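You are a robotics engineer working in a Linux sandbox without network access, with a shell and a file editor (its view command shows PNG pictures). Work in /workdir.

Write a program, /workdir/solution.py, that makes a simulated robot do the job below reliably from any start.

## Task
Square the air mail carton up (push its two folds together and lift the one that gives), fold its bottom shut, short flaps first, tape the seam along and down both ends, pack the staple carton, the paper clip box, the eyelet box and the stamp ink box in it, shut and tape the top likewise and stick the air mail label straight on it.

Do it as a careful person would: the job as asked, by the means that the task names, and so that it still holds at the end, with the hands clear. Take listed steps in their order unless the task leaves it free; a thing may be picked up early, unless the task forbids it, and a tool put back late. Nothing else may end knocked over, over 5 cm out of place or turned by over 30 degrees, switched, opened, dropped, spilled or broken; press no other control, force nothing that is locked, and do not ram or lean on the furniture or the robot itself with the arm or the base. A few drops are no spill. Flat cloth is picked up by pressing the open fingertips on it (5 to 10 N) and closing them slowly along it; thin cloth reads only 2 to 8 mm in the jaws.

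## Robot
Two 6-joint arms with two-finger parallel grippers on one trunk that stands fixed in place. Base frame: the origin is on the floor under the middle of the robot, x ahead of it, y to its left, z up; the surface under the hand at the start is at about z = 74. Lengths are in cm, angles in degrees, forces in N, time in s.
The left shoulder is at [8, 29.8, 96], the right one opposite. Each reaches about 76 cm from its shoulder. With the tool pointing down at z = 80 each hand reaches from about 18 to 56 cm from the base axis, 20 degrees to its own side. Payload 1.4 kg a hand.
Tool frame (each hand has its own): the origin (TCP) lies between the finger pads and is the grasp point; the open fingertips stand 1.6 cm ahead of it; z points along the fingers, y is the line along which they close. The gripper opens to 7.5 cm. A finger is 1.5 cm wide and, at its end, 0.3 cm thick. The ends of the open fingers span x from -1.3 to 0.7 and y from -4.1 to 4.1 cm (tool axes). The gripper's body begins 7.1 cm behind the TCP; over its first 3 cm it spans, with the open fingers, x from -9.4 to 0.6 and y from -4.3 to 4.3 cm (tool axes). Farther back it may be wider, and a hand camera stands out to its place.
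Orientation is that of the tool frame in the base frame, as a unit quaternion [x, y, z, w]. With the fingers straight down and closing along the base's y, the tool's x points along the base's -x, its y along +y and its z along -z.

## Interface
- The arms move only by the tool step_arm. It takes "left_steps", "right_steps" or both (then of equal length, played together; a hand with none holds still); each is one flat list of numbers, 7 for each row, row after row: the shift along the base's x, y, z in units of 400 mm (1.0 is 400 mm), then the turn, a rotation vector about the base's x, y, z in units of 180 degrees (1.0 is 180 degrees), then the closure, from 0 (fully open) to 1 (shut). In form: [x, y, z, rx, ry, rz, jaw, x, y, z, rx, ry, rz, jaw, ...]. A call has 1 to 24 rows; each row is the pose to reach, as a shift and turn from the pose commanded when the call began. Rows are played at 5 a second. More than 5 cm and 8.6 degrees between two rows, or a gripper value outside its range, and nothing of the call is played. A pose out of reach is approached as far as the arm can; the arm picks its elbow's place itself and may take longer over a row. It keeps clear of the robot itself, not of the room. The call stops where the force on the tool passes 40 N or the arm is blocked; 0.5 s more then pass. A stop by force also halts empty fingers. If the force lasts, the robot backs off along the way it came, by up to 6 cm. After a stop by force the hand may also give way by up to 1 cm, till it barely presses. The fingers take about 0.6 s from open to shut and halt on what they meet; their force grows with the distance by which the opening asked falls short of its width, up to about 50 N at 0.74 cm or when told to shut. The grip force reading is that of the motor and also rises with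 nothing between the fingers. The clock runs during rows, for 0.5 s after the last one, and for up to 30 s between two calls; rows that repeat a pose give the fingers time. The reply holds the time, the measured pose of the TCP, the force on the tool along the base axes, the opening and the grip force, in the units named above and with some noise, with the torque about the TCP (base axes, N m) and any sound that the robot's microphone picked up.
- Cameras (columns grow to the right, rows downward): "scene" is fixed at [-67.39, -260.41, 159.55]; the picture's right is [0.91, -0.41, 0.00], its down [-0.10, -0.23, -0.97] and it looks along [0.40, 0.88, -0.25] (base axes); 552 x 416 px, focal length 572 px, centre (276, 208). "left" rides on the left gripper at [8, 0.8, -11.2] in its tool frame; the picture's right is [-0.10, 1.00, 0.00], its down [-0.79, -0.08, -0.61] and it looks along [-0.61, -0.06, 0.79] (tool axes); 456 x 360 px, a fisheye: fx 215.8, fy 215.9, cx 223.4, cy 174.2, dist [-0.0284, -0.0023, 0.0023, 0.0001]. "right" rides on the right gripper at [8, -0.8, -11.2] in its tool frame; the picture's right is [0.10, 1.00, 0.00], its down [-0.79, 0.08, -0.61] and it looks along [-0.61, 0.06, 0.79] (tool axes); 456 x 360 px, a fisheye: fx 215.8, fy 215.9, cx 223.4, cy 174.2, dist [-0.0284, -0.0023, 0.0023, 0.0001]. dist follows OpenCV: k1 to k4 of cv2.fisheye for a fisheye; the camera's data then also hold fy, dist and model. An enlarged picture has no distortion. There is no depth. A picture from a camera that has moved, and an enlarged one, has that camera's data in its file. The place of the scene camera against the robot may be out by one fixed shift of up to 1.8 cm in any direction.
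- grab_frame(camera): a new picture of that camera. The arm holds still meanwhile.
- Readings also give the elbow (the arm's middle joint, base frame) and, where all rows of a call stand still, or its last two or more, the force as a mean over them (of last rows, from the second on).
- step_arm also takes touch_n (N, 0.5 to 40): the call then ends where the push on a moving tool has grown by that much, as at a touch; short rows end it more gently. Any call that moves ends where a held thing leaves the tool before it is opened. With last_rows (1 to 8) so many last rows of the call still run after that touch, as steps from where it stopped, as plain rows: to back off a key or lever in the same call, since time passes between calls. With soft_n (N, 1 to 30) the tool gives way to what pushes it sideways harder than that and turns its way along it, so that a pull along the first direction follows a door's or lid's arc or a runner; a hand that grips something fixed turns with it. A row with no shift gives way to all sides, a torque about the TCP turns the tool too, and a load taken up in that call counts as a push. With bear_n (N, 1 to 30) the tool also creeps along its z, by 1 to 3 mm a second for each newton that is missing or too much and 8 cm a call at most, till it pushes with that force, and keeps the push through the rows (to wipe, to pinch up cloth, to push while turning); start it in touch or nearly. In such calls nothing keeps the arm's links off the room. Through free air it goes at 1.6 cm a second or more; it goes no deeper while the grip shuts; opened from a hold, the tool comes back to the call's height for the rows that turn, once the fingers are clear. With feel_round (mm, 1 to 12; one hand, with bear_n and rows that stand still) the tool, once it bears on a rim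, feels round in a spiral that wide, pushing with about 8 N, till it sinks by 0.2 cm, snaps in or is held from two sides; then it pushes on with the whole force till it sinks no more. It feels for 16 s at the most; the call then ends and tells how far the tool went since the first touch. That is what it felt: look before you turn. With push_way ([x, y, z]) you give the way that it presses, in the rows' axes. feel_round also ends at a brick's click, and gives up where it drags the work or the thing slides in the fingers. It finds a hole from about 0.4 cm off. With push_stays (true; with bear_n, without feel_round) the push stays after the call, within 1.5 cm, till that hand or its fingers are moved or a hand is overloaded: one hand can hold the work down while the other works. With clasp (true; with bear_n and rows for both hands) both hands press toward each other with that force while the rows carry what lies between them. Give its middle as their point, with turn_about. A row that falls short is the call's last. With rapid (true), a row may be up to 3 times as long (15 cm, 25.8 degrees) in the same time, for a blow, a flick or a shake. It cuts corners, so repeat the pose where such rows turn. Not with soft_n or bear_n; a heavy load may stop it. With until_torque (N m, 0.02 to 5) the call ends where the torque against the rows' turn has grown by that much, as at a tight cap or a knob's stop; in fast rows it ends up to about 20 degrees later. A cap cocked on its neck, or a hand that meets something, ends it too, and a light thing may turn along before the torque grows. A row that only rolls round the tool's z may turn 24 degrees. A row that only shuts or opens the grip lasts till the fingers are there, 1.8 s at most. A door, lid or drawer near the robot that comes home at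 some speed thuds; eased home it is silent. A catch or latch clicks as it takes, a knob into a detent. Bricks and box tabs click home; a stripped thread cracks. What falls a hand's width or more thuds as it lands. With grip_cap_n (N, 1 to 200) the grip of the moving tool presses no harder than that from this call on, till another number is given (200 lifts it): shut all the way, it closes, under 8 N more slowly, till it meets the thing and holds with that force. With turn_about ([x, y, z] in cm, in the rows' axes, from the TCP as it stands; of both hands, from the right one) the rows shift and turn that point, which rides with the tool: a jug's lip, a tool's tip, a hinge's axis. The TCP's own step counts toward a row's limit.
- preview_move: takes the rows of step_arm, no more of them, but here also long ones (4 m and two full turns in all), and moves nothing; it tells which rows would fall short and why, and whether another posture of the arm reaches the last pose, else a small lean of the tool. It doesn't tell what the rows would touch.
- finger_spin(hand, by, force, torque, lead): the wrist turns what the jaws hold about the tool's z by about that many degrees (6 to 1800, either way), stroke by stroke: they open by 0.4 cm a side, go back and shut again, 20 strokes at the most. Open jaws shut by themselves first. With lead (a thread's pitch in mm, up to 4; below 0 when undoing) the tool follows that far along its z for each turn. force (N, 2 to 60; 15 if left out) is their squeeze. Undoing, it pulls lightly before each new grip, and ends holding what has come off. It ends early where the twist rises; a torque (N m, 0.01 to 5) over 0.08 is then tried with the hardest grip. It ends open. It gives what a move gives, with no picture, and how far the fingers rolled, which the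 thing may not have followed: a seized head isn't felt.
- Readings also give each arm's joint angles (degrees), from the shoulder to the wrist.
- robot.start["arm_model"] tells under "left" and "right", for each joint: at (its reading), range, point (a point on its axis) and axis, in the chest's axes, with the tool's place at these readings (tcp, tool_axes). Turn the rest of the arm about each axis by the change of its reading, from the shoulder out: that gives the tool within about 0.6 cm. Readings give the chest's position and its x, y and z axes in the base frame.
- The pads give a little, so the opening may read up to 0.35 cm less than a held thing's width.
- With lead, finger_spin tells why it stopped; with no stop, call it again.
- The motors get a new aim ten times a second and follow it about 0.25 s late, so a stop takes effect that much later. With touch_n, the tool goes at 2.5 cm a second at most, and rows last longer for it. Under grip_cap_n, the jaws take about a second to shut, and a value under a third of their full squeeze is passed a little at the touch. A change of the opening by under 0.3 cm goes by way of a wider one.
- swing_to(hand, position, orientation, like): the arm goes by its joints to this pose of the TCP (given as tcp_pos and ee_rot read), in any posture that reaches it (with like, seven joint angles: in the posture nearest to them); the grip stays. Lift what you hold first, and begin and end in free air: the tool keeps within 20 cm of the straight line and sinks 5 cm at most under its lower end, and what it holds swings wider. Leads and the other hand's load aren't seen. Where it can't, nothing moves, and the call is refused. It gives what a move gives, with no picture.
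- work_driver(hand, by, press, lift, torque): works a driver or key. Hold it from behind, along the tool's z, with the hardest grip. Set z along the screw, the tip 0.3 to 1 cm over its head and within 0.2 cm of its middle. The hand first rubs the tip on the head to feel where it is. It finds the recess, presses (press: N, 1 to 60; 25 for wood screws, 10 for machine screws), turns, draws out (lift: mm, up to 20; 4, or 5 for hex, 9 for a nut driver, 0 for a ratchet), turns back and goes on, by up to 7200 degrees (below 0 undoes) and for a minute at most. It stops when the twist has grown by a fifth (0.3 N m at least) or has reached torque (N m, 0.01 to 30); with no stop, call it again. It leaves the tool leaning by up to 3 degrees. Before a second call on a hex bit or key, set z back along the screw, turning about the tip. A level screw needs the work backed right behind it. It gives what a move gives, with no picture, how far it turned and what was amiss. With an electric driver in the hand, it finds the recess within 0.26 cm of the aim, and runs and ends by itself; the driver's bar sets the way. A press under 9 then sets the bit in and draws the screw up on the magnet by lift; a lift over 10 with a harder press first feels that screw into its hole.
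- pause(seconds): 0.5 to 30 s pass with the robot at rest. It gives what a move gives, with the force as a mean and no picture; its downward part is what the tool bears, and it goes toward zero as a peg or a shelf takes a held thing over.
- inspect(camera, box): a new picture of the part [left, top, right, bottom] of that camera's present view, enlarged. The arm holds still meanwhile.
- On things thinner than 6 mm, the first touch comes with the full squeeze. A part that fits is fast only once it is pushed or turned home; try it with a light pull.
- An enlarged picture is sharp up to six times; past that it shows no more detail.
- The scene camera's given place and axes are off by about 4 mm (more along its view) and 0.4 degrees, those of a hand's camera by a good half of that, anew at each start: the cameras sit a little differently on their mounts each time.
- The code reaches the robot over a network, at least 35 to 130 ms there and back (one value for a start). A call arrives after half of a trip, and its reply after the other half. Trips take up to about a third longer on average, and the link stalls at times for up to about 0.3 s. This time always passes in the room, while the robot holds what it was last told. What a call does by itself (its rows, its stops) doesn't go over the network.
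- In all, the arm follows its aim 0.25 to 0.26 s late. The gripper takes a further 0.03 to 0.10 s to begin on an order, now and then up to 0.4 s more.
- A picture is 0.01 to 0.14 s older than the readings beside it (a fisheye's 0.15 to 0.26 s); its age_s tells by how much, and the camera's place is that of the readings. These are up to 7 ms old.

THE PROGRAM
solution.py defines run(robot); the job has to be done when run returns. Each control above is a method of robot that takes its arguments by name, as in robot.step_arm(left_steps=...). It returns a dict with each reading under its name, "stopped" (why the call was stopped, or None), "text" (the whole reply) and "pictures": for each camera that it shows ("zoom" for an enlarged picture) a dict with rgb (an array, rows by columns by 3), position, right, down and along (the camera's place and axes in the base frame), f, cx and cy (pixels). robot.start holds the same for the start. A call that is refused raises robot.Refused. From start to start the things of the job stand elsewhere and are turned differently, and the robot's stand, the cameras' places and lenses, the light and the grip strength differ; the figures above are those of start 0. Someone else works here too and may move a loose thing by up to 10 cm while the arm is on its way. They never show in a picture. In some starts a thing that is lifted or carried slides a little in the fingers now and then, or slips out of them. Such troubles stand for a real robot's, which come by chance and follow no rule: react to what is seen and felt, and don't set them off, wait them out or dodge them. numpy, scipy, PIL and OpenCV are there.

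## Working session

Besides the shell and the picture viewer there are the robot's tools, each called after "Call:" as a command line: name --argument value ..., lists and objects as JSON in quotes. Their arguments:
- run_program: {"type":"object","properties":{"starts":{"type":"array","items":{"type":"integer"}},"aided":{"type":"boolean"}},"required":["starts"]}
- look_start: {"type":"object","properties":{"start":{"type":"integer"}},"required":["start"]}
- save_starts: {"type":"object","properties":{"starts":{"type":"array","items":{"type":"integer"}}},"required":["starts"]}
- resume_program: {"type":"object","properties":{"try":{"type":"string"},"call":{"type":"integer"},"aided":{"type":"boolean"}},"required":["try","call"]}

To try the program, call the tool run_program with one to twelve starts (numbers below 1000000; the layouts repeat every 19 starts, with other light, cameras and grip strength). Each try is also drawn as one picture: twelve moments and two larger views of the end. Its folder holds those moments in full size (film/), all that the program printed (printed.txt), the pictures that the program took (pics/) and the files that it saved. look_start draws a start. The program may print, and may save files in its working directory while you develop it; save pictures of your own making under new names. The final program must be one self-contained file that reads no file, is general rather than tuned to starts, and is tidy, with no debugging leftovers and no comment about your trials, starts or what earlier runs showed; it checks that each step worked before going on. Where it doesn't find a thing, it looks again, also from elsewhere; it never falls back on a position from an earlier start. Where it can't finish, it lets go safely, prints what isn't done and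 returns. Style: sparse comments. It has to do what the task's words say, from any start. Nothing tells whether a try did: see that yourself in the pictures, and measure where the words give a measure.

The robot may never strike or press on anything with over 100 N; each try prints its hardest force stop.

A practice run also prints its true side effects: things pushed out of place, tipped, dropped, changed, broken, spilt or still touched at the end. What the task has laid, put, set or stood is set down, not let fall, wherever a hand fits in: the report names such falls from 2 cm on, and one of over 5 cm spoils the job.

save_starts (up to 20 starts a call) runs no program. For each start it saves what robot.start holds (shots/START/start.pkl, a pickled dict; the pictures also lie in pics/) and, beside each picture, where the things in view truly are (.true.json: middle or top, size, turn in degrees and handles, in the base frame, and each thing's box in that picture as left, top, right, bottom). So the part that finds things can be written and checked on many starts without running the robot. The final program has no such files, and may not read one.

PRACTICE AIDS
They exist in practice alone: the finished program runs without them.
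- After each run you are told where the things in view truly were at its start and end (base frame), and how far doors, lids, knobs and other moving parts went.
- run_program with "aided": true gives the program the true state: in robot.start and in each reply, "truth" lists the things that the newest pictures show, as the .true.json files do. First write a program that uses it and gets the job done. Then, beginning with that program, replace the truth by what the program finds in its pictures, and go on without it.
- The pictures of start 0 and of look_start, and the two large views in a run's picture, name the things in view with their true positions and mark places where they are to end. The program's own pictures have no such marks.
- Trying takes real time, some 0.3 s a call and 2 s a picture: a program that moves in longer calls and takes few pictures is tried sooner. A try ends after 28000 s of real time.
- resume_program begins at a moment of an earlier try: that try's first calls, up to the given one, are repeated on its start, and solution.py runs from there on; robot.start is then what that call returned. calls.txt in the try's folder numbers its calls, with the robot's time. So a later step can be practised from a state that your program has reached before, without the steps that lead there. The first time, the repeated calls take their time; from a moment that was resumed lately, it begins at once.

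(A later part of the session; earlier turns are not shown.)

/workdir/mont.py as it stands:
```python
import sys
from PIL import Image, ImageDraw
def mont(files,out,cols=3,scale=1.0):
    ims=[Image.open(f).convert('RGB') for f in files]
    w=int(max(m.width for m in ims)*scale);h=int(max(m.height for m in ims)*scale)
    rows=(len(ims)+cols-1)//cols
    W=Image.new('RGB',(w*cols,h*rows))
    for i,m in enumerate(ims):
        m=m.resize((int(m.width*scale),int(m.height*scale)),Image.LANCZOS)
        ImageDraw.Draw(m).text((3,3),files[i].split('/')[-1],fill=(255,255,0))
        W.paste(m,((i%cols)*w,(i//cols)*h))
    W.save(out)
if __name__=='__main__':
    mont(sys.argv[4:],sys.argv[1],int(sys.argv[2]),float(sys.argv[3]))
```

Call:
run_program --starts '[38,39,42,44,47,54]' --aided true

```text
start 38: the program ran to its end; ended at 881 s after 486 calls; force stops 0; side effects: none; picture: runs/046_start38/film.png
truly, at the start (base frame, cm): air mail carton middle [40.4, 1.4, 74.2], turned -58.0 degrees; staple carton middle [49.0, 23.6, 75.5], turned -156.0 degrees; air mail carton inside top [36.6, -1.0, 81.3], turned -58.0 degrees; paper clip box middle [36.1, 44.4, 75.2], turned -136.0 degrees; eyelet box middle [49.4, 41.7, 75.4], turned 97.0 degrees; stamp ink box middle [58.1, 33.5, 75.7], turned -85.0 degrees; air mail label middle [56.2, -54.6, 81.5], turned -69.0 degrees; air mail carton front bottom flap middle [33.1, -3.2, 74.2], turned to 0.0 degrees (shut 90.0, open 0.0); air mail carton back bottom flap middle [40.5, -15.0, 75.1], turned to 0.0 degrees (shut 90.0, open 0.0); air mail carton left bottom flap middle [31.6, 0.0, 74.8], turned to 0.0 degrees (shut 90.0, open 0.0); air mail carton right bottom flap middle [42.7,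 -17.8, 74.4], turned to -0.0 degrees (shut 90.0, open 0.0); air mail carton back wall middle [47.8, -10.5, 75.1], turned to 178.0 degrees (shut 90.0, open 0.0); air mail carton left wall middle [38.6, 4.4, 74.8], turned to 2.0 degrees (shut 90.0, open 0.0); air mail carton right wall middle [49.7, -13.5, 74.4], turned to 2.0 degrees (shut 90.0, open 0.0); air mail carton front top flap middle [47.8, 5.9, 74.2], turned to 0.0 degrees (shut 90.0, open 0.0); air mail carton left top flap middle [45.6, 8.7, 74.8], turned to 0.0 degrees (shut 90.0, open 0.0)
truly, at the end (base frame, cm): air mail carton middle [49.7, 0.3, 79.2], turned -103.0 degrees; air mail label middle [45.3, 1.6, 84.5], turned -13.0 degrees; blue tape gun middle [50.4, -36.2, 76.9], turned 0.0 degrees; air mail carton left top flap middle [44.3, 8.4, 83.9], turned to 89.9 degrees (shut 90.0, open 0.0); air mail carton left wall middle [44.9, 11.9, 79.2], turned to 87.3 degrees (shut 90.0, open 0.0); air mail carton right wall middle [40.3, -8.9, 79.2], turned to 87.3 degrees (shut 90.0, open 0.0); air mail carton right top flap middle [40.9, -5.4, 83.9], turned to 89.9 degrees (shut 90.0, open 0.0); air mail carton back top flap middle [39.0, 2.0, 84.3], turned to 89.9 degrees (shut 90.0, open 0.0); air mail carton back wall middle [35.5, 2.8, 79.2], turned to 92.7 degrees (shut 90.0, open 0.0); label feeder middle [58.6, -53.7, 77.7], turned -69.0 degrees; air mail carton front top flap middle [46.2, 1.0, 84.3], turned to 90.3 degrees (shut 90.0, open 0.0); air mail carton right bottom flap middle [40.9, -5.4, 74.5], turned to 89.7 degrees (shut 90.0, open 0.0); air mail carton back bottom flap middle [39.0, 2.0, 74.2], turned to 90.0 degrees (shut 90.0, open 0.0)
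truly, parts that move: air mail carton front bottom flap turns from 90 (shut) to 0 (open) degrees: 0 at the start, 0 to 90.4 on the way, 90 at the end; air mail carton back bottom flap turns from 90 (shut) to 0 (open) degrees: 0 at the start, 0 to 90.4 on the way, 90 at the end; air mail carton left bottom flap turns from 90 (shut) to 0 (open) degrees: 0 at the start, 0 to 153.3 on the way, 89.7 at the end; air mail carton right bottom flap turns from 90 (shut) to 0 (open) degrees: -0 at the start, -0 to 148.8 on the way, 89.7 at the end; air mail carton back wall turns from 90 (shut) to 0 (open) degrees: 178 at the start, 45 to 178 on the way, 92.7 at the end; air mail carton left wall turns from 90 (shut) to 0 (open) degrees: 2 at the start, 2 to 135 on the way, 87.3 at the end; air mail carton right wall turns from 90 (shut) to 0 (open) degrees: 2 at the start, 2 to 135 on the way, 87.3 at the end; air mail carton front top flap turns from 90 (shut) to 0 (open) degrees: 0 at the start, -0.7 to 90.4 on the way, 90.3 at the end

start 39: the program ran to its end; ended at 878 s after 432 calls; force stops 0; side effects: none; picture: runs/046_start39/film.png
truly, at the start (base frame, cm): air mail carton middle [25.1, 15.2, 74.2], turned -92.0 degrees; staple carton middle [22.6, 43.0, 75.5], turned -120.0 degrees; air mail carton inside top [20.6, 15.3, 81.3], turned -92.0 degrees; paper clip box middle [33.1, 40.1, 75.2], turned 62.0 degrees; eyelet box middle [50.4, 22.4, 75.4], turned -125.0 degrees; stamp ink box middle [46.8, 35.6, 75.7], turned -136.0 degrees; air mail label middle [43.5, -40.0, 81.5], turned -90.0 degrees; air mail carton back wall middle [24.7, 1.2, 75.1], turned to 178.0 degrees (shut 90.0, open 0.0); air mail carton back top flap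 middle [33.3, 0.9, 75.1], turned to 0.0 degrees (shut 90.0, open 0.0); air mail carton back bottom flap middle [16.0, 1.4, 75.1], turned to 0.0 degrees (shut 90.0, open 0.0); air mail carton front top flap middle [33.7, 14.9, 74.2], turned to 0.0 degrees (shut 90.0, open 0.0); air mail carton left wall middle [25.2, 18.7, 74.8], turned to 2.0 degrees (shut 90.0, open 0.0); air mail carton left top flap middle [33.4, 18.4, 74.8], turned to 0.0 degrees (shut 90.0, open 0.0); air mail carton front bottom flap middle [16.5, 15.4, 74.2], turned to 0.0 degrees (shut 90.0, open 0.0); air mail carton left bottom flap middle [17.0, 18.9, 74.8], turned to 0.0 degrees (shut 90.0, open 0.0); blue tape gun middle [29.9, -26.6, 76.9], turned 10.0 degrees
truly, at the end (base frame, cm): air mail carton middle [49.6, 0.5, 79.2], turned -103.0 degrees; air mail label middle [45.4, 1.6, 84.5], turned -14.0 degrees; blue tape gun middle [29.6, -26.8, 76.9], turned 10.0 degrees; label feeder middle [46.1, -40.0, 77.7], turned -90.0 degrees; air mail carton left top flap middle [44.3, 8.7, 83.9], turned to 90.0 degrees (shut 90.0, open 0.0); air mail carton left wall middle [45.0, 12.2, 79.2], turned to 87.5 degrees (shut 90.0, open 0.0); air mail carton right wall middle [40.2, -8.6, 79.2], turned to 87.5 degrees (shut 90.0, open 0.0); air mail carton right top flap middle [40.8, -5.1, 83.8], turned to 92.0 degrees (shut 90.0, open 0.0); air mail carton back top flap middle [39.0, 2.3, 84.3], turned to 90.0 degrees (shut 90.0, open 0.0); air mail carton back wall middle [35.5, 3.2, 79.2], turned to 92.5 degrees (shut 90.0, open 0.0); air mail carton front top flap middle [46.2, 1.3, 84.3], turned to 90.3 degrees (shut 90.0, open 0.0)
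truly, parts that move: air mail carton back wall turns from 90 (shut) to 0 (open) degrees: 178 at the start, 45 to 178 on the way, 92.5 at the end; air mail carton back top flap turns from 90 (shut) to 0 (open) degrees: 0 at the start, 0 to 90.4 on the way, 90 at the end; air mail carton back bottom flap turns from 90 (shut) to 0 (open) degrees: 0 at the start, 0 to 90.4 on the way, 90 at the end; air mail carton front top flap turns from 90 (shut) to 0 (open) degrees: 0 at the start, -1 to 90.4 on the way, 90.3 at the end; air mail carton left wall turns from 90 (shut) to 0 (open) degrees: 2 at the start, 2 to 135 on the way, 87.5 at the end; air mail carton left top flap turns from 90 (shut) to 0 (open) degrees: 0 at the start, 0 to 143.5 on the way, 90 at the end; air mail carton front bottom flap turns from 90 (shut) to 0 (open) degrees: 0 at the start, 0 to 90.4 on the way, 90 at the end; air mail carton left bottom flap turns from 90 (shut) to 0 (open) degrees: 0 at the start, 0 to 153.6 on the way, 89.7 at the end

start 42: the program ran to its end; ended at 842 s after 466 calls; force stops 0; side effects: none; picture: runs/046_start42/film.png
truly, at the start (base frame, cm): staple carton middle [28.8, 49.4, 75.5], turned -51.0 degrees; air mail carton inside top [35.5, 17.0, 81.3], turned -90.0 degrees; paper clip box middle [38.0, 52.9, 75.2], turned 113.0 degrees; eyelet box middle [51.8, 34.5, 75.4], turned 41.0 degrees; stamp ink box middle [52.1, 46.6, 75.7], turned -137.0 degrees; air mail label middle [53.5, -35.0, 81.5], turned -90.0 degrees; air mail carton back bottom flap middle [31.4, 3.0, 75.1], turned to 0.0 degrees (shut 90.0, open 0.0); air mail carton right bottom flap middle [31.8, -0.5, 74.4], turned to -0.0 degrees (shut 90.0,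 open 0.0); air mail carton back wall middle [40.0, 3.0, 75.1], turned to 178.0 degrees (shut 90.0, open 0.0); air mail carton left bottom flap middle [31.8, 20.5, 74.8], turned to 0.0 degrees (shut 90.0, open 0.0); air mail carton right wall middle [40.0, -0.5, 74.4], turned to 2.0 degrees (shut 90.0, open 0.0); air mail carton left wall middle [40.0, 20.5, 74.8], turned to 2.0 degrees (shut 90.0, open 0.0); air mail carton front bottom flap middle [31.4, 17.0, 74.2], turned to 0.0 degrees (shut 90.0, open 0.0); air mail carton left top flap middle [48.2, 20.5, 74.8], turned to 0.0 degrees (shut 90.0, open 0.0); air mail carton back top flap middle [48.6, 3.0, 75.1], turned to 0.0 degrees (shut 90.0, open 0.0); blue tape gun middle [39.9, -21.6, 76.9], turned 10.0 degrees
truly, at the end (base frame, cm): air mail carton middle [49.0, -0.6, 79.2], turned -113.0 degrees; air mail label middle [44.9, 1.5, 84.5], turned -20.0 degrees; blue tape gun middle [40.1, -21.6, 76.9], turned 9.0 degrees; air mail carton left top flap middle [45.2, 8.4, 83.9], turned to 90.0 degrees (shut 90.0, open 0.0); label feeder middle [56.1, -35.0, 77.7], turned -90.0 degrees; air mail carton left wall middle [46.5, 11.8, 79.2], turned to 87.3 degrees (shut 90.0, open 0.0); air mail carton right wall middle [38.1, -7.9, 79.2], turned to 87.3 degrees (shut 90.0, open 0.0); air mail carton right top flap middle [39.4, -4.6, 83.8], turned to 91.2 degrees (shut 90.0, open 0.0); air mail carton back top flap middle [38.9, 3.1, 84.3], turned to 89.9 degrees (shut 90.0, open 0.0); air mail carton back wall middle [35.6, 4.5, 79.2], turned to 92.7 degrees (shut 90.0, open 0.0); air mail carton front top flap middle [45.7, 0.8, 84.3], turned to 90.3 degrees (shut 90.0, open 0.0); air mail carton right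 bottom flap middle [39.4, -4.5, 74.5], turned to 89.7 degrees (shut 90.0, open 0.0); air mail carton back bottom flap middle [38.9, 3.1, 74.2], turned to 90.0 degrees (shut 90.0, open 0.0)
truly, parts that move: air mail carton back bottom flap turns from 90 (shut) to 0 (open) degrees: 0 at the start, 0 to 90.4 on the way, 90 at the end; air mail carton right bottom flap turns from 90 (shut) to 0 (open) degrees: -0 at the start, -0 to 152.7 on the way, 89.7 at the end; air mail carton back wall turns from 90 (shut) to 0 (open) degrees: 178 at the start, 45 to 178 on the way, 92.7 at the end; air mail carton left bottom flap turns from 90 (shut) to 0 (open) degrees: 0 at the start, 0 to 153.4 on the way, 89.7 at the end; air mail carton right wall turns from 90 (shut) to 0 (open) degrees: 2 at the start, 2 to 135 on the way, 87.3 at the end; air mail carton left wall turns from 90 (shut) to 0 (open) degrees: 2 at the start, 2 to 135 on the way, 87.3 at the end; air mail carton front bottom flap turns from 90 (shut) to 0 (open) degrees: 0 at the start, 0 to 90.4 on the way, 90 at the end; air mail carton left top flap turns from 90 (shut) to 0 (open) degrees: 0 at the start, -0.3 to 143.8 on the way, 90 at the end

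start 44: the program ran to its end; ended at 550 s after 291 calls; force stops 0; side effects: none; picture: runs/046_start44/film.png
truly, at the start (base frame, cm): air mail carton middle [32.2, 3.7, 74.2], turned -94.0 degrees; staple carton middle [33.9, 25.0, 75.5], turned 38.0 degrees; air mail carton inside top [27.7, 4.1, 81.3], turned -94.0 degrees; paper clip box middle [60.2, 35.9, 75.2], turned -121.0 degrees; eyelet box middle [28.7, 34.5, 75.4], turned 102.0 degrees; stamp ink box middle [46.0, 52.0, 75.7], turned -17.0 degrees; air mail label middle [57.0, -41.1, 81.5], turned -102.0 degrees; air mail carton back bottom flap middle [22.5, -9.6, 75.1], turned to 0.0 degrees (shut 90.0, open 0.0); air mail carton back wall middle [31.1, -10.2, 75.1], turned to 178.0 degrees (shut 90.0, open 0.0); air mail carton front bottom flap middle [23.6, 4.4, 74.2], turned to 0.0 degrees (shut 90.0, open 0.0); air mail carton right bottom flap middle [22.7, -13.1, 74.4], turned to -0.0 degrees (shut 90.0, open 0.0); air mail carton right wall middle [30.9, -13.8, 74.4], turned to 2.0 degrees (shut 90.0, open 0.0); air mail carton left bottom flap middle [24.2, 7.8, 74.8], turned to 0.0 degrees (shut 90.0, open 0.0); air mail carton left wall middle [32.4, 7.2, 74.8], turned to 2.0 degrees (shut 90.0, open 0.0); air mail carton back top flap middle [39.8, -10.9, 75.1], turned to 0.0 degrees (shut 90.0, open 0.0); air mail carton front top flap middle [40.8, 3.1, 74.2], turned to 0.0 degrees (shut 90.0, open 0.0)
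truly, at the end (base frame, cm): air mail carton middle [43.0, 2.1, 79.2], turned -91.0 degrees; staple carton middle [38.6, 3.9, 76.1], turned -92.0 degrees; paper clip box middle [33.2, -4.0, 75.9], turned 89.0 degrees; eyelet box middle [28.7, 34.5, 75.4], turned 102.0 degrees; stamp ink box middle [46.0, 52.0, 75.7], turned -17.0 degrees; air mail label middle [57.0, -41.1, 81.5], turned -102.0 degrees; air mail carton left top flap middle [36.0, 12.6, 87.5], turned to 0.4 degrees (shut 90.0, open 0.0); blue tape gun middle [33.4, -42.3, 76.9], turned 44.0 degrees; air mail carton left wall middle [36.0, 12.7, 79.2], turned to 87.3 degrees (shut 90.0, open 0.0); air mail carton right top flap middle [35.6, -8.8, 87.5], turned to -1.4 degrees (shut 90.0, open 0.0); air mail carton back top flap middle [28.7, 1.8, 87.9], turned to 1.3 degrees (shut 90.0, open 0.0); air mail carton front top flap middle [43.0, 2.1, 87.9], turned to -0.1 degrees (shut 90.0, open 0.0); air mail carton left bottom flap middle [36.1, 9.1, 74.6], turned to 89.9 degrees (shut 90.0, open 0.0); air mail carton right wall middle [35.6, -8.7, 79.2], turned to 87.3 degrees (shut 90.0, open 0.0); air mail carton back wall middle [28.6, 1.8, 79.2], turned to 92.7 degrees (shut 90.0, open 0.0); label feeder middle [59.5, -41.7, 77.7], turned -102.0 degrees
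truly, parts that move: air mail carton back bottom flap turns from 90 (shut) to 0 (open) degrees: 0 at the start, 0 to 90.4 on the way, 90.1 at the end; air mail carton back wall turns from 90 (shut) to 0 (open) degrees: 178 at the start, 45 to 178 on the way, 92.7 at the end; air mail carton front bottom flap turns from 90 (shut) to 0 (open) degrees: 0 at the start, 0 to 90.4 on the way, 90.2 at the end; air mail carton right bottom flap turns from 90 (shut) to 0 (open) degrees: -0 at the start, -0 to 153.2 on the way, 89.9 at the end; air mail carton right wall turns from 90 (shut) to 0 (open) degrees: 2 at the start, 2 to 135 on the way, 87.3 at the end; air mail carton left bottom flap turns from 90 (shut) to 0 (open) degrees: 0 at the start, 0 to 152.6 on the way, 89.9 at the end; air mail carton left wall turns from 90 (shut) to 0 (open) degrees: 2 at the start, 2 to 135 on the way, 87.3 at the end; air mail carton back top flap turns from 90 (shut) to 0 (open) degrees: 0 at the start, 0 to 7.5 on the way, 1.3 at the end

start 47: the program ran to its end; ended at 458 s after 255 calls; force stops 0; side effects: none; picture: runs/046_start47/film.png
truly, at the start (base frame, cm): air mail carton middle [47.9, 2.1, 74.2], turned -77.0 degrees; staple carton middle [45.9, 19.0, 75.5], turned 29.0 degrees; air mail carton inside top [43.5, 1.1, 81.3], turned -77.0 degrees; paper clip box middle [61.3, 25.3, 75.2], turned -172.0 degrees; eyelet box middle [73.9, 23.0, 75.4], turned 3.0 degrees; stamp ink box middle [49.0, 47.8, 75.7], turned 71.0 degrees; air mail label middle [76.5, -45.4, 81.5], turned -125.0 degrees; air mail carton back bottom flap middle [42.8, -13.5, 75.1], turned to 0.0 degrees (shut 90.0, open 0.0); air mail carton right bottom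 flap middle [43.9, -16.8, 74.4], turned to -0.0 degrees (shut 90.0, open 0.0); air mail carton front bottom flap middle [39.5, 0.1, 74.2], turned to 0.0 degrees (shut 90.0, open 0.0); air mail carton left bottom flap middle [39.0, 3.6, 74.8], turned to 0.0 degrees (shut 90.0, open 0.0); air mail carton back wall middle [51.1, -11.5, 75.1], turned to 178.0 degrees (shut 90.0, open 0.0); air mail carton right wall middle [52.0, -14.9, 74.4], turned to 2.0 degrees (shut 90.0, open 0.0); air mail carton left wall middle [47.1, 5.5, 74.8], turned to 2.0 degrees (shut 90.0, open 0.0); air mail carton back top flap middle [59.5, -9.5, 75.1], turned to 0.0 degrees (shut 90.0, open 0.0); air mail carton right top flap middle [60.0, -13.0, 74.4], turned to -0.0 degrees (shut 90.0, open 0.0)
truly, at the end (base frame, cm): air mail carton middle [40.3, -4.8, 86.1], turned -32.0 degrees; staple carton middle [45.3, 34.7, 75.5], turned 7.0 degrees; air mail carton inside top [44.1, 1.3, 90.6], turned -32.0 degrees; paper clip box middle [55.5, 40.5, 75.2], turned -168.0 degrees; eyelet box middle [34.9, 54.3, 75.4], turned 40.0 degrees; air mail label middle [76.5, -45.4, 81.5], turned -125.0 degrees; air mail carton right wall middle [53.4, -4.6, 86.1], turned to 87.3 degrees (shut 90.0, open 0.0); air mail carton left wall middle [35.4, 6.9, 86.1], turned to 87.3 degrees (shut 90.0, open 0.0); air mail carton right bottom flap middle [50.5, -2.6, 90.6], turned to 92.8 degrees (shut 90.0, open 0.0); air mail carton left bottom flap middle [38.3, 4.8, 90.8], turned to 90.8 degrees (shut 90.0, open 0.0); air mail carton front bottom flap middle [42.2, -1.8, 91.2], turned to 90.2 degrees (shut 90.0, open 0.0); air mail carton right top flap middle [53.4, -4.6, 77.9], turned to 0.0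 degrees (shut 90.0, open 0.0); air mail carton back bottom flap middle [46.6, 4.0, 91.2], turned to 90.4 degrees (shut 90.0, open 0.0); air mail carton left top flap middle [35.4, 6.9, 77.9], turned to 0.0 degrees (shut 90.0, open 0.0); air mail carton back wall middle [48.5, 7.0, 86.1], turned to 92.7 degrees (shut 90.0, open 0.0); air mail carton front top flap middle [40.3, -4.8, 77.5], turned to -0.1 degrees (shut 90.0, open 0.0)
truly, parts that move: air mail carton back bottom flap turns from 90 (shut) to 0 (open) degrees: 0 at the start, 0 to 90.4 on the way, 90.4 at the end; air mail carton right bottom flap turns from 90 (shut) to 0 (open) degrees: -0 at the start, -0 to 153.7 on the way, 92.8 at the end; air mail carton front bottom flap turns from 90 (shut) to 0 (open) degrees: 0 at the start, 0 to 90.4 on the way, 90.2 at the end; air mail carton left bottom flap turns from 90 (shut) to 0 (open) degrees: 0 at the start, 0 to 150.7 on the way, 90.8 at the end; air mail carton back wall turns from 90 (shut) to 0 (open) degrees: 178 at the start, 45 to 178 on the way, 92.7 at the end; air mail carton right wall turns from 90 (shut) to 0 (open) degrees: 2 at the start, 2 to 135 on the way, 87.3 at the end; air mail carton left wall turns from 90 (shut) to 0 (open) degrees: 2 at the start, 2 to 135 on the way, 87.3 at the end; air mail carton back top flap turns from 90 (shut) to 0 (open) degrees: 0 at the start, 0 to 4.8 on the way, 1.2 at the end

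start 54: the program ran to its end; ended at 885 s after 453 calls; force stops 0; side effects: none; picture: runs/046_start54/film.png
truly, at the start (base frame, cm): air mail carton middle [38.9, 4.5, 74.2], turned -80.0 degrees; staple carton middle [62.9, 28.4, 75.5], turned 180.0 degrees; air mail carton inside top [34.5, 3.7, 81.3], turned -80.0 degrees; paper clip box middle [49.2, 22.0, 75.2], turned 11.0 degrees; eyelet box middle [55.6, 40.8, 75.4], turned -86.0 degrees; stamp ink box middle [67.7, 17.1, 75.7], turned 90.0 degrees; air mail label middle [68.0, -34.3, 81.5], turned -63.0 degrees; air mail carton left wall middle [38.3, 8.0, 74.8], turned to 2.0 degrees (shut 90.0, open 0.0); air mail carton back bottom flap middle [33.0, -10.8, 75.1], turned to 0.0 degrees (shut 90.0, open 0.0); air mail carton left bottom flap middle [30.2, 6.5, 74.8], turned to 0.0 degrees (shut 90.0, open 0.0); air mail carton right bottom flap middle [34.0, -14.2, 74.4], turned to -0.0 degrees (shut 90.0, open 0.0); air mail carton left top flap middle [46.4, 9.5, 74.8], turned to 0.0 degrees (shut 90.0, open 0.0); air mail carton front bottom flap middle [30.4, 2.9, 74.2], turned to 0.0 degrees (shut 90.0, open 0.0); air mail carton back wall middle [41.5, -9.3, 75.1], turned to 178.0 degrees (shut 90.0, open 0.0); air mail carton front top flap middle [47.4, 6.1, 74.2], turned to 0.0 degrees (shut 90.0, open 0.0); air mail carton right wall middle [42.1, -12.7, 74.4], turned to 2.0 degrees (shut 90.0, open 0.0)
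truly, at the end (base frame, cm): air mail carton middle [49.8, 0.5, 79.2], turned -103.0 degrees; air mail label middle [45.4, 1.3, 84.5], turned -12.0 degrees; blue tape gun middle [43.6, -27.4, 76.9], turned 5.0 degrees; air mail carton left top flap middle [44.4, 8.7, 83.9], turned to 90.0 degrees (shut 90.0, open 0.0); air mail carton left wall middle [45.0, 12.2, 79.2], turned to 87.4 degrees (shut 90.0, open 0.0); air mail carton right wall middle [40.4, -8.7, 79.2], turned to 87.4 degrees (shut 90.0, open 0.0); air mail carton right top flap middle [41.0, -5.1, 83.9], turned to 90.2 degrees (shut 90.0, open 0.0); air mail carton back top flap middle [39.1, 2.3, 84.3], turned to 89.9 degrees (shut 90.0, open 0.0); air mail carton back wall middle [35.6, 3.0, 79.2], turned to 92.6 degrees (shut 90.0, open 0.0); air mail carton front top flap middle [46.3, 1.3, 84.3], turned to 90.3 degrees (shut 90.0, open 0.0); air mail carton back bottom flap middle [39.1, 2.3, 74.2], turned to 90.0 degrees (shut 90.0, open 0.0)
truly, parts that move: air mail carton left wall turns from 90 (shut) to 0 (open) degrees: 2 at the start, 2 to 135 on the way, 87.4 at the end; air mail carton back bottom flap turns from 90 (shut) to 0 (open) degrees: 0 at the start, 0 to 90.4 on the way, 90 at the end; air mail carton left bottom flap turns from 90 (shut) to 0 (open) degrees: 0 at the start, 0 to 150.5 on the way, 89.7 at the end; air mail carton right bottom flap turns from 90 (shut) to 0 (open) degrees: -0 at the start, -0 to 155 on the way, 89.7 at the end; air mail carton left top flap turns from 90 (shut) to 0 (open) degrees: 0 at the start, 0 to 143.7 on the way, 90 at the end; air mail carton front bottom flap turns from 90 (shut) to 0 (open) degrees: 0 at the start, 0 to 90.4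 on the way, 90 at the end; air mail carton back wall turns from 90 (shut) to 0 (open) degrees: 178 at the start, 45 to 178 on the way, 92.6 at the end; air mail carton front top flap turns from 90 (shut) to 0 (open) degrees: 0 at the start, -0.6 to 90.4 on the way, 90.3 at the end
```

```bash
cd /workdir && cp -r src /tmp/src_046; for s in 38 39 42 44 47 54; do echo "== $s"; grep -E "CHECKPOINT|FAILED|FINISHED|SEAT|FLAPS|INSIDE|STOP|UNSURE|heard|reach" runs/046_start$s/log.txt | grep -v "CHECKPOINT" | cut -c1-170; done
```

```text
== 38
FLAPS (1, 3) (93 93)
FLAPS (0, 2) (51 54)
SEAT 0.58/92 seen (0.6 -0.3 0.1)(-1.3 -2.0 -0.2) true (0.1 -0.4 -0.4)(0.1 0.8 -1.2)
   [172] heard: rip, rip
   [174] heard: rip, rip, rip
   [179] heard: rip, rip, rip
   [182] heard: rip, rip
   [184] heard: snap
FLAPS (0, 2) (89 87)
INSIDE staple carton True ('(1.9 -2.7 1.6)', 87.0, 4) (2.3, -3.0)
INSIDE paper clip box True ('(-6.4 1.7 1.4)', 89.0, 0) (-6.0, 1.9)
INSIDE eyelet box True ('(-6.1 -3.4 1.6)', -91.0, 0) (-5.7, -3.7)
INSIDE stamp ink box True ('(2.2 1.9 1.8)', 88.0, 4) (2.5, 2.0)
FLAPS (1, 3) (93 93)
FLAPS (0, 2) (92 50)
[339] SEE carton (42.0 2.1 79.3) hd 88 UNSURE 0.66/139 0.66/139 0.30/84 0.41/109 shape(88 83 93 83 93 92 94 50 93) ERR(0.1 0.0 0.1)(0.0 0.0 -0.1)(1 -7 3 -7 3 39 5 -1 3)
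SEAT 0.55/85 seen (0.6 -0.3 -0.0)(-2.5 -1.8 0.3) true (0.1 -0.1 -0.5)(0.1 0.8 1.1)
[375] SEE carton (42.1 1.9 79.3) hd 137 UNSURE 0.63/80 shape(88 85 93 81 93 89 94 89 93) ERR(-0.2 0.1 0.1)(0.0 0.1 0.7)(1 -5 3 -9 3 -1 4 -1 4)
   [378] heard: rip, rip
   [379] heard: rip
   [380] heard: rip, rip
   [385] heard: rip, rip, rip
   [388] heard: rip, rip, snap, rip
   [390] heard: rip, snap
FLAPS (0, 2) (86 87)
FINISHED
== 39
[59] SEE carton (24.8 15.2 81.4) hd 88 UNSURE 0.60/154 0.60/152 0.11/29 0.62/158 shape(2 0 0 0 0 0 0 0 0) ERR(-0.3 0.1 0.0)(0.0 -0.0 0.2)(0 0 0 0 0 0 0 0 0)
[90] SEE carton (42.5 7.0 81.4) hd 87 UNSURE 0.66/119 0.19/52 0.23/67 0.18/57 shape(90 1 -0 -0 0 0 -1 1 -1) ERR(-0.2 -0.2 0.0)(-0.1 -0.0 -0.1)(0 0 -0 -0 0 -0 -1 1 -1)
FLAPS (1, 3) (93 93)
FLAPS (0, 2) (51 54)
SEAT 0.58/89 seen (0.3 -0.5 -0.1)(-2.5 -1.1 0.7) true (-0.0 -0.4 -0.8)(0.9 0.9 -1.0)
   [152] heard: rip, rip
   [154] heard: rip, rip, rip
   [158] heard: rip, rip
   [160] heard: rip, rip
   [161] heard: snap
FLAPS (0, 2) (88 89)
[221] SEE carton (42.6 2.2 79.3) hd 87 UNSURE 0.68/81 0.21/23 0.68/81 0.15/14 shape(88 80 93 82 93 1 2 -0 1) ERR(0.1 -0.0 0.0)(-0.0 0.1 -0.4)(1 -10 3 -8 3 1 1 -1 1)
INSIDE staple carton True ('(1.6 -2.9 1.6)', 88.0, 4) (2.3, -3.0)
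INSIDE paper clip box True ('(-5.9 1.9 1.4)', -94.0, 0) (-6.0, 1.9)
INSIDE eyelet box True ('(-5.9 -3.7 1.6)', 93.0, 0) (-5.7, -3.7)
INSIDE stamp ink box True ('(2.6 1.4 3.1)', 91.0, 17) (2.5, 2.0)
FLAPS (1, 3) (93 93)
FLAPS (0, 2) (93 51)
[304] SEE carton (40.9 1.8 79.3) hd 84 UNSURE 0.61/126 0.61/126 0.40/100 0.17/41 shape(89 82 93 83 93 93 94 51 93) ERR(0.0 0.0 0.1)(-0.0 0.0 -0.4)(1 -8 3 -7 3 40 5 -1 1)
SEAT 0.62/94 seen (0.4 -0.4 -0.0)(-2.2 -1.4 0.7) true (0.3 -0.4 -0.6)(0.3 0.3 -0.6)
[331] SEE carton (42.5 2.0 79.3) hd 137 UNSURE 0.67/99 0.70/90 0.21/22 0.14/24 shape(88 85 93 82 93 95 94 49 93) ERR(0.0 -0.0 0.1)(-0.0 0.2 -0.1)(0 -5 3 -8 3 42 5 -3 1)
   [341] heard: rip, rip
   [343] heard: rip, rip, rip
   [347] heard: rip, rip, rip
   [349] heard: rip, rip, snap, rip
   [350] heard: snap
FLAPS (0, 2) (88 88)
[378] SEE carton (42.0 2.3 79.3) hd 80 UNSURE 0.69/147 0.68/147 0.43/98 0.68/146 shape(87 87 93 82 93 89 94 89 93) ERR(-0.6 0.1 0.1)(0.1 0.0 2.8)(-0 -3 3 -8 3 -1 4 -1 1)
FINISHED
== 42
FLAPS (1, 3) (93 93)
FLAPS (0, 2) (53 84)
SEAT 0.55/86 seen (0.4 -0.4 0.0)(-2.8 -1.1 1.1) true (0.1 -0.1 -0.5)(1.2 0.7 0.8)
   [150] heard: rip, rip
   [151] heard: rip
   [152] heard: rip, rip
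   [157] heard: rip, rip, rip
   [160] heard: rip, rip
FLAPS (0, 2) (89 88)
INSIDE staple carton True ('(2.3 -2.9 1.6)', 86.0, 4) (2.3, -3.0)
INSIDE paper clip box True ('(-5.9 1.8 1.4)', -94.0, 0) (-6.0, 1.9)
INSIDE eyelet box True ('(-5.7 -3.6 1.6)', -93.0, 0) (-5.7, -3.7)
INSIDE stamp ink box True ('(2.5 1.7 1.8)', 87.0, 4) (2.5, 2.0)
FLAPS (1, 3) (93 93)
FLAPS (0, 2) (56 51)
SEAT 0.64/96 seen (0.4 -0.6 -0.1)(-2.8 -1.2 0.8) true (0.4 -0.7 -0.6)(0.4 0.3 -0.2)
[358] SEE carton (42.0 2.4 79.3) hd 137 UNSURE 0.69/96 shape(87 85 93 80 93 89 94 89 93) ERR(-0.2 0.0 0.1)(-0.0 0.1 -0.2)(-0 -5 3 -10 3 -1 4 -1 2)
   [361] heard: rip, rip
   [362] heard: rip
   [363] heard: rip, rip
   [368] heard: rip, rip, rip
   [371] heard: rip, rip, snap, rip
   [373] heard: snap
FLAPS (0, 2) (87 87)
FINISHED
== 44
[100] SEE carton (35.2 6.6 81.4) hd 86 UNSURE 0.67/145 0.16/45 0.17/46 0.30/74 shape(89 0 -0 0 0 0 -1 -1 -2) ERR(-0.2 -0.1 0.0)(-0.1 -0.0 -0.2)(-1 -0 -0 0 0 -0 -1 -1 -2)
FLAPS (1, 3) (93 93)
FLAPS (0, 2) (51 91)
SEAT 0.53/82 seen (0.5 -0.2 -0.1)(-0.3 -1.6 -1.3) true (0.3 -0.3 -0.6)(0.8 0.6 -0.2)
   [163] heard: rip, rip
   [164] heard: rip
   [165] heard: rip, rip
   [169] heard: rip, rip
   [171] heard: rip, rip
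   [176] heard: snap
FLAPS (0, 2) (86 87)
INSIDE staple carton True ('(2.0 -2.8 1.6)', -92.0, 4) (2.3, -3.0)
INSIDE paper clip box True ('(-6.5 2.0 1.4)', 89.0, 0) (-6.0, 1.9)
   [262] left hand out of reach, approached as far as the arm can: row 11 (row 11: the arm would meet the robot's body; short by 0.3 cm and 8.0 degrees)
   [265] left hand out of reach, approached as far as the arm can: row 1 (row 1: the arm would meet the robot's body; short by 0.2 cm and 8.0 degrees)
   [270] left hand out of reach, approached as far as the arm can: row 10 (row 10: the arm would meet the robot's body; short by 0.1 cm and 7.0 degrees)
   [278] left hand out of reach, approached as far as the arm can: row 10 (row 10: the arm would meet the robot's body; short by 0.2 cm and 7.0 degrees)
   [286] left hand out of reach, approached as far as the arm can: row 11 (row 11: the arm would meet the robot's body; short by 0.2 cm and 7.0 degrees)
   [289] left hand out of reach, approached as far as the arm can: row 1 (row 1: the arm would meet the robot's body; short by 0.2 cm and 8.0 degrees)
FAILED Failed('the eyelet box could not be packed')
== 47
   [49] STOP stopped in row 4 (left hand): the held thing left the tool; the commanded pose is now the measured one
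FLAPS (1, 3) (93 93)
FLAPS (0, 2) (51 55)
[196] SEE gun (47.6 -37.1 76.9) hd 43 UNSURE 0.29/40 0.29/40 0.08/14 0.30/41 ERR(-0.5 -0.3 0.0)(-0.0 0.0 -0.0)
SEAT 0.60/99 seen (0.6 0.2 0.1)(-1.4 -2.0 0.4) true (0.5 -0.1 -0.3)(-0.2 0.1 0.5)
   [221] heard: rip, rip
   [222] heard: rip
   [223] heard: rip, rip
   [227] heard: rip, rip, rip
   [229] heard: rip, rip
   [230] heard: snap
[241] SEE gun (47.8 -37.1 76.9) hd 43 UNSURE 0.30/42 0.30/42 0.30/42 0.30/42 ERR(-0.6 -0.8 0.0)(0.0 0.0 -2.0)
FLAPS (0, 2) (89 88)
FAILED Failed('no free way for the hands')
== 54
FLAPS (1, 3) (93 93)
FLAPS (0, 2) (50 53)
[160] SEE gun (48.5 -36.0 76.9) hd 48 UNSURE 0.51/70 0.51/70 0.07/13 0.05/8 ERR(-0.3 -0.4 -0.0)(0.0 0.0 -0.5)
SEAT 0.53/88 seen (0.5 -0.2 0.2)(-2.1 -1.5 1.1) true (0.1 -0.1 -0.3)(0.9 0.5 0.8)
   [183] heard: rip, rip
   [184] heard: rip
   [185] heard: rip, rip
   [187] heard: rip
   [189] heard: rip, rip, rip
   [191] heard: rip, rip
   [192] heard: snap
[203] SEE gun (48.5 -35.9 76.9) hd 49 UNSURE 0.50/71 0.50/71 0.50/71 0.27/21 ERR(0.1 -0.6 0.0)(0.0 0.0 -1.0)
FLAPS (0, 2) (90 88)
INSIDE staple carton True ('(2.0 -2.7 1.6)', 87.0, 4) (2.3, -3.0)
INSIDE paper clip box True ('(-6.5 1.9 1.4)', -92.0, 0) (-6.0, 1.9)
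INSIDE eyelet box True ('(-5.9 -3.5 1.6)', 89.0, 0) (-5.7, -3.7)
INSIDE stamp ink box True ('(2.1 1.8 1.8)', -92.0, 4) (2.5, 2.0)
FLAPS (1, 3) (93 93)
FLAPS (0, 2) (92 53)
[330] SEE carton (41.5 2.9 79.3) hd 78 UNSURE 0.67/142 0.68/144 0.67/143 0.35/85 shape(89 81 93 81 93 92 94 53 93) ERR(-0.1 0.2 0.1)(-0.0 0.0 0.1)(2 -9 3 -9 3 39 5 1 3)
SEAT 0.60/93 seen (0.4 -0.3 -0.2)(-2.2 -1.5 0.7) true (0.3 -0.4 -0.7)(0.3 0.1 -1.8)
   [364] heard: rip, rip
   [365] heard: rip
   [366] heard: rip, rip
   [370] heard: rip, rip, rip
   [372] heard: rip, rip, snap, rip
   [373] heard: rip, snap
[384] SEE gun (48.5 -35.9 76.9) hd 49 UNSURE 0.52/71 0.51/70 0.51/70 0.06/8 ERR(-0.1 -0.5 0.0)(0.0 0.0 -1.0)
FLAPS (0, 2) (86 86)
FINISHED
```

```bash
cd /workdir && python3 mont.py pics/m.png 4 0.62 runs/046_start{38,39,42,54}/s_*step5.png runs/046_start{38,39,42,54}/s_*step9.png runs/046_start{38,39,42,54}/s_*step10.png
```

```text
(no output)
```

View /workdir/pics/m.png

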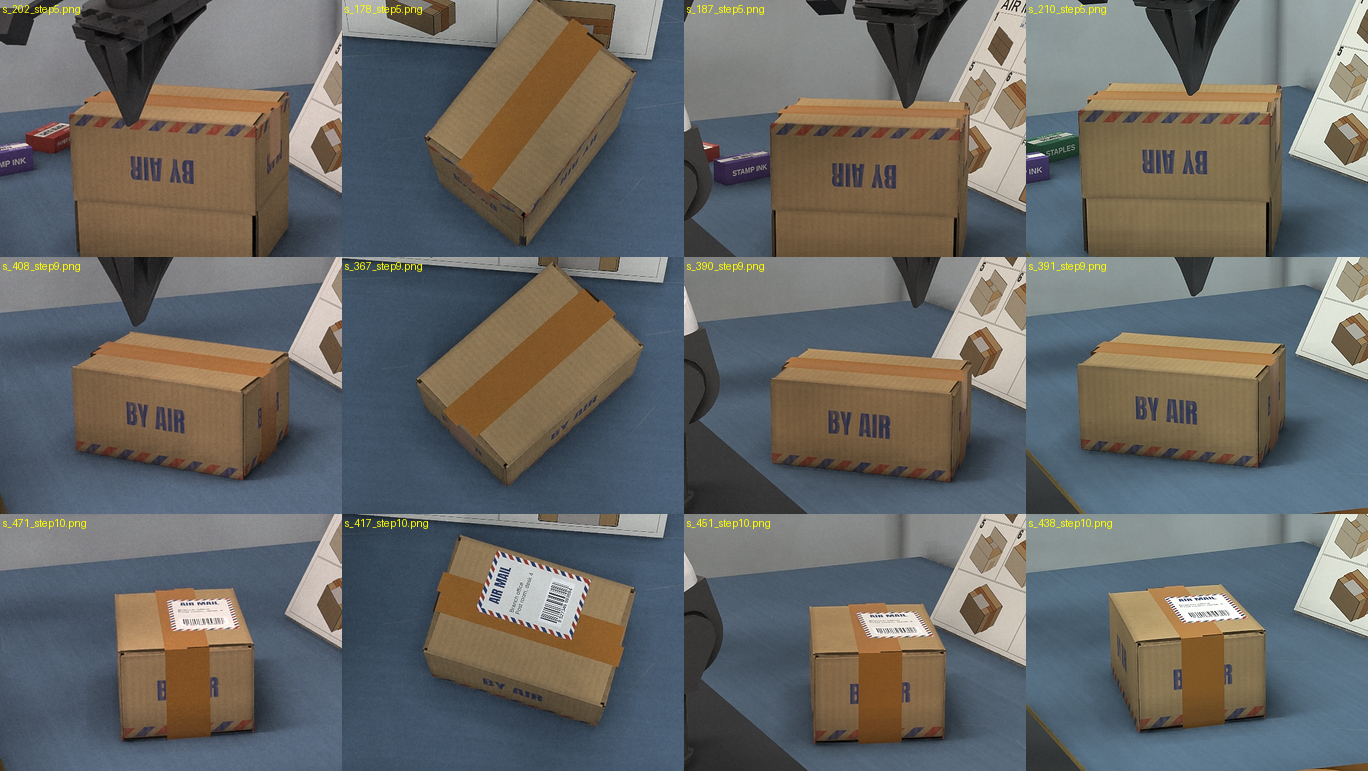

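```bash
cd /workdir && grep -nE "^\[(16[5-9]|17[0-9]|18[0-9]|37[0-9]|38[0-9]|39[0-4])\]|\[(17|18|37|38|39).\] heard" runs/046_start38/log.txt | cut -d: -f2- | grep -v SEE | cut -c1-150; ls runs/046_start38/s_*roll* | tr '\n' ' '
```

```text
[165] hold_down:3 | l (35.7 6.1 91.9) e(-1.1 0.7 -0.9) r(2 3 0) F(-3 2 16) w5.0  bb=90 fb=90 lb=92 lw=87 rb=90
[167] hold_down:3 | l (35.8 5.9 91.9) e(-1.0 0.6 -0.0) F(-3 3 18) w3.3  bb=90 fb=90 lb=92 lw=87 rb=90
[170] roll:1 | r (57.3 -6.8 107.3) e(-0.1 0.3 0.3) F(0 0 -3) w2.2  bb=90 fb=90 lb=92 lw=87 rb=90
   [172] heard: rip, rip
   [174] heard: rip, rip, rip
[174] roll:1 | r (45.3 2.3 112.3) e(0.4 -0.2 -0.2) F(2 1 2) w2.2  bb=90 fb=90 lb=92 lw=87 rb=90
[176] pin:1 | l (36.9 5.4 96.3) e(-0.1 -0.1 -0.1) F(0 0 -2) w3.2  bb=90 fb=90 lb=92 lw=87 rb=90
[177] pin:2 | l (39.9 10.2 94.3) e(-0.1 -0.0 -0.1) F(-2 -1 -1) w0.0  bb=90 fb=90 lb=92 lw=87 rb=90
[178] pin:3 | l (40.2 10.3 92.0) e(0.2 0.0 0.2) F(2 -1 14) w0.0  bb=90 fb=90 lb=92 lw=87 rb=90
   [179] heard: rip, rip, rip
[179] roll:1 | r (34.7 10.1 112.1) e(0.2 -0.4 -0.3) F(0 -1 1) w2.2  bb=90 fb=90 lb=92 lw=87 rb=90
   [182] heard: rip, rip
[182] roll:1 | r (25.3 17.6 100.3) e(0.7 -0.6 0.2) F(-4 3 -3) w2.2  bb=90 fb=90 lb=92 lw=87 rb=90
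   [184] heard: snap
[184] roll:1 | r (27.3 16.1 102.3) e(0.4 -0.3 0.3) F(-2 3 -3) w2.2  bb=90 fb=90 lb=92 lw=87 rb=90
[186] roll:1 | r (39.4 6.7 118.4) e(0.0 -0.1 0.2) F(-1 0 -5) w2.2  bb=90 fb=90 lb=92 lw=87 rb=90
[188] lay_tape:35 | l (39.8 10.2 97.8) e(-0.2 -0.0 -0.0) F(-1 -1 -1) w0.0  bb=90 fb=90 lb=92 lw=87 rb=90
[189] ~lay_tape:36 | l (30.4 35.9 99.4) e(-0.1 -0.1 -0.0) F(1 -0 1) w0.0  bb=90 fb=90 lb=92 lw=87 rb=90
[371] hold_down:3 | l (36.0 6.7 85.1) e(-1.5 0.6 -0.9) r(2 3 -0) F(-3 2 17) w5.0  bb=90 bt=89 fb=90 ft=90 lb=90 lt=90 lw=87
[373] hold_down:3 | l (36.3 6.8 85.0) e(-1.2 0.7 -0.1) F(-6 5 22) w3.3  bb=90 bt=90 fb=90 ft=90 lb=90 lt=90 lw=87
[376] roll:1 | r (56.8 -7.9 100.5) e(-0.1 0.2 0.4) F(0 0 -4) w2.2  bb=90 bt=90 fb=90 ft=90 lb=90 lt=90 lw=87
   [378] heard: rip, rip
   [379] heard: rip
   [380] heard: rip, rip
[380] roll:1 | r (45.7 2.3 105.4) e(0.3 -0.4 -0.3) F(2 1 1) w2.2  bb=90 bt=90 fb=90 ft=90 lb=90 lt=90 lw=87
[382] pin:1 | l (37.1 6.0 89.4) e(-0.3 -0.1 -0.1) F(-0 0 -2) w3.2  bt=90 fb=90 ft=90 lb=90 lt=90 lw=87 rt=90
[383] pin:2 | l (40.9 10.7 87.5) e(-0.1 0.1 -0.0) F(-3 0 0) w0.0  bt=90 fb=90 ft=90 lb=90 lt=90 lw=87 rt=90
[384] pin:3 | l (41.1 10.9 85.1) e(0.1 0.3 0.2) F(-1 0 12) w0.0  bt=90 fb=90 ft=90 lb=90 lt=90 lw=87 rt=90
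   [385] heard: rip, rip, rip
[385] roll:1 | r (36.0 11.3 105.3) e(0.3 -0.3 -0.4) F(-0 -2 1) w2.2  bt=90 fb=90 ft=90 lb=90 lt=90 lw=87 rt=90
   [388] heard: rip, rip, snap, rip
[388] roll:1 | r (26.9 19.8 93.7) e(0.3 -0.4 0.3) F(-6 4 -2) w2.2  bt=90 fb=90 ft=90 lb=90 lt=90 lw=87 rt=90
   [390] heard: rip, snap
[390] roll:1 | r (28.7 18.4 95.8) e(-0.0 0.2 0.6) F(-3 4 -5) w2.2  bt=90 fb=90 ft=90 lb=90 lt=90 lw=87 rt=90
[392] roll:1 | r (40.3 7.5 111.2) e(0.0 0.0 -0.2) F(0 0 -5) w2.2  bt=90 fb=90 ft=90 lb=90 lt=90 lw=87 rt=90
[394] lay_tape:35 | l (40.9 10.7 90.8) e(-0.1 0.1 -0.2) F(-2 0 -0) w0.0  bt=90 fb=90 ft=90 lb=90 lt=90 lw=87 rt=90
runs/046_start38/s_171_roll.png runs/046_start38/s_175_roll.png runs/046_start38/s_180_roll.png runs/046_start38/s_183_roll.png runs/046_start38/s_185_roll.png runs/046_start38/s_187_roll.png runs/046_start38/s_377_roll.png runs/046_start38/s_381_roll.png runs/046_start38/s_386_roll.png runs/046_start38/s_389_roll.png runs/046_start38/s_391_roll.png runs/046_start38/s_393_roll.png 
```

```bash
cd /workdir && python3 mont.py pics/m.png 4 0.62 runs/046_start38/s_*_roll.png; ls runs/046_start38/w_* | xargs -n1 basename | sed 's/.pkl//' | tr '\n' ' '
```

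```text
w_029_take_gun_r w_041_lay_gun_r w_044_take_box_l w_056_stage_box_l w_058_take_box_l w_070_stage_box_l w_072_slide_flat_l w_073_slide_flat_r w_077_slide_flat_l w_078_slide_flat_r w_080_slide_flat_l w_081_slide_flat_r w_085_slide_flat_l w_086_slide_flat_r w_088_open_flat_l w_089_open_flat_r w_104_spy_seek_l w_105_spy_seek_r w_107_turn_over_l w_108_turn_over_r w_114_spy_seek_l w_115_spy_seek_r w_117_fold_short_l w_118_fold_short_r w_123_check_flaps_l w_124_check_flaps_r w_126_fold_long_l w_127_fold_long_r w_133_check_flaps_l w_134_check_flaps_r w_136_herd_l w_137_herd_r w_144_herd_l w_145_herd_r w_148_take_gun_r w_157_seat_in_hand_l w_158_seat_in_hand_r w_160_lay_tape_l w_169_lay_tape_l w_197_lay_gun_r w_200_check_flaps_l w_201_check_flaps_r w_204_herd_l w_205_herd_r w_212_herd_l w_213_herd_r w_216_turn_over_l w_217_turn_over_r w_223_spy_seek_l w_224_spy_seek_r w_226_turn_over_l w_227_turn_over_r w_233_spy_seek_l w_234_spy_seek_r w_237_take_box_l w_246_put_in_l w_255_put_in_l w_258_take_box_l w_267_put_in_l w_276_put_in_l w_279_take_box_l w_288_put_in_l w_297_put_in_l w_299_take_box_l w_307_put_in_l w_316_put_in_l w_319_fold_short_l w_320_fold_short_r w_325_check_flaps_l w_326_check_flaps_r w_328_fold_long_l w_329_fold_long_r w_335_check_flaps_l w_336_check_flaps_r w_338_herd_l w_339_herd_r w_341_spy_seek_l w_342_spy_seek_r w_350_herd_l w_351_herd_r w_354_take_gun_r w_363_seat_in_hand_l w_364_seat_in_hand_r w_366_lay_tape_l w_375_lay_tape_l w_403_lay_gun_r w_406_check_flaps_l w_407_check_flaps_r w_410_herd_l w_411_herd_r w_418_herd_l w_419_herd_r w_422_take_label_r w_432_lay_label_l w_433_lay_label_r w_436_lay_label_l w_437_lay_label_r w_440_lay_label_l w_441_lay_label_r w_444_lay_label_l w_445_lay_label_r w_469_stick_label_l w_470_stick_label_r w_473_take_gun_r w_485_lay_gun_r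 
```

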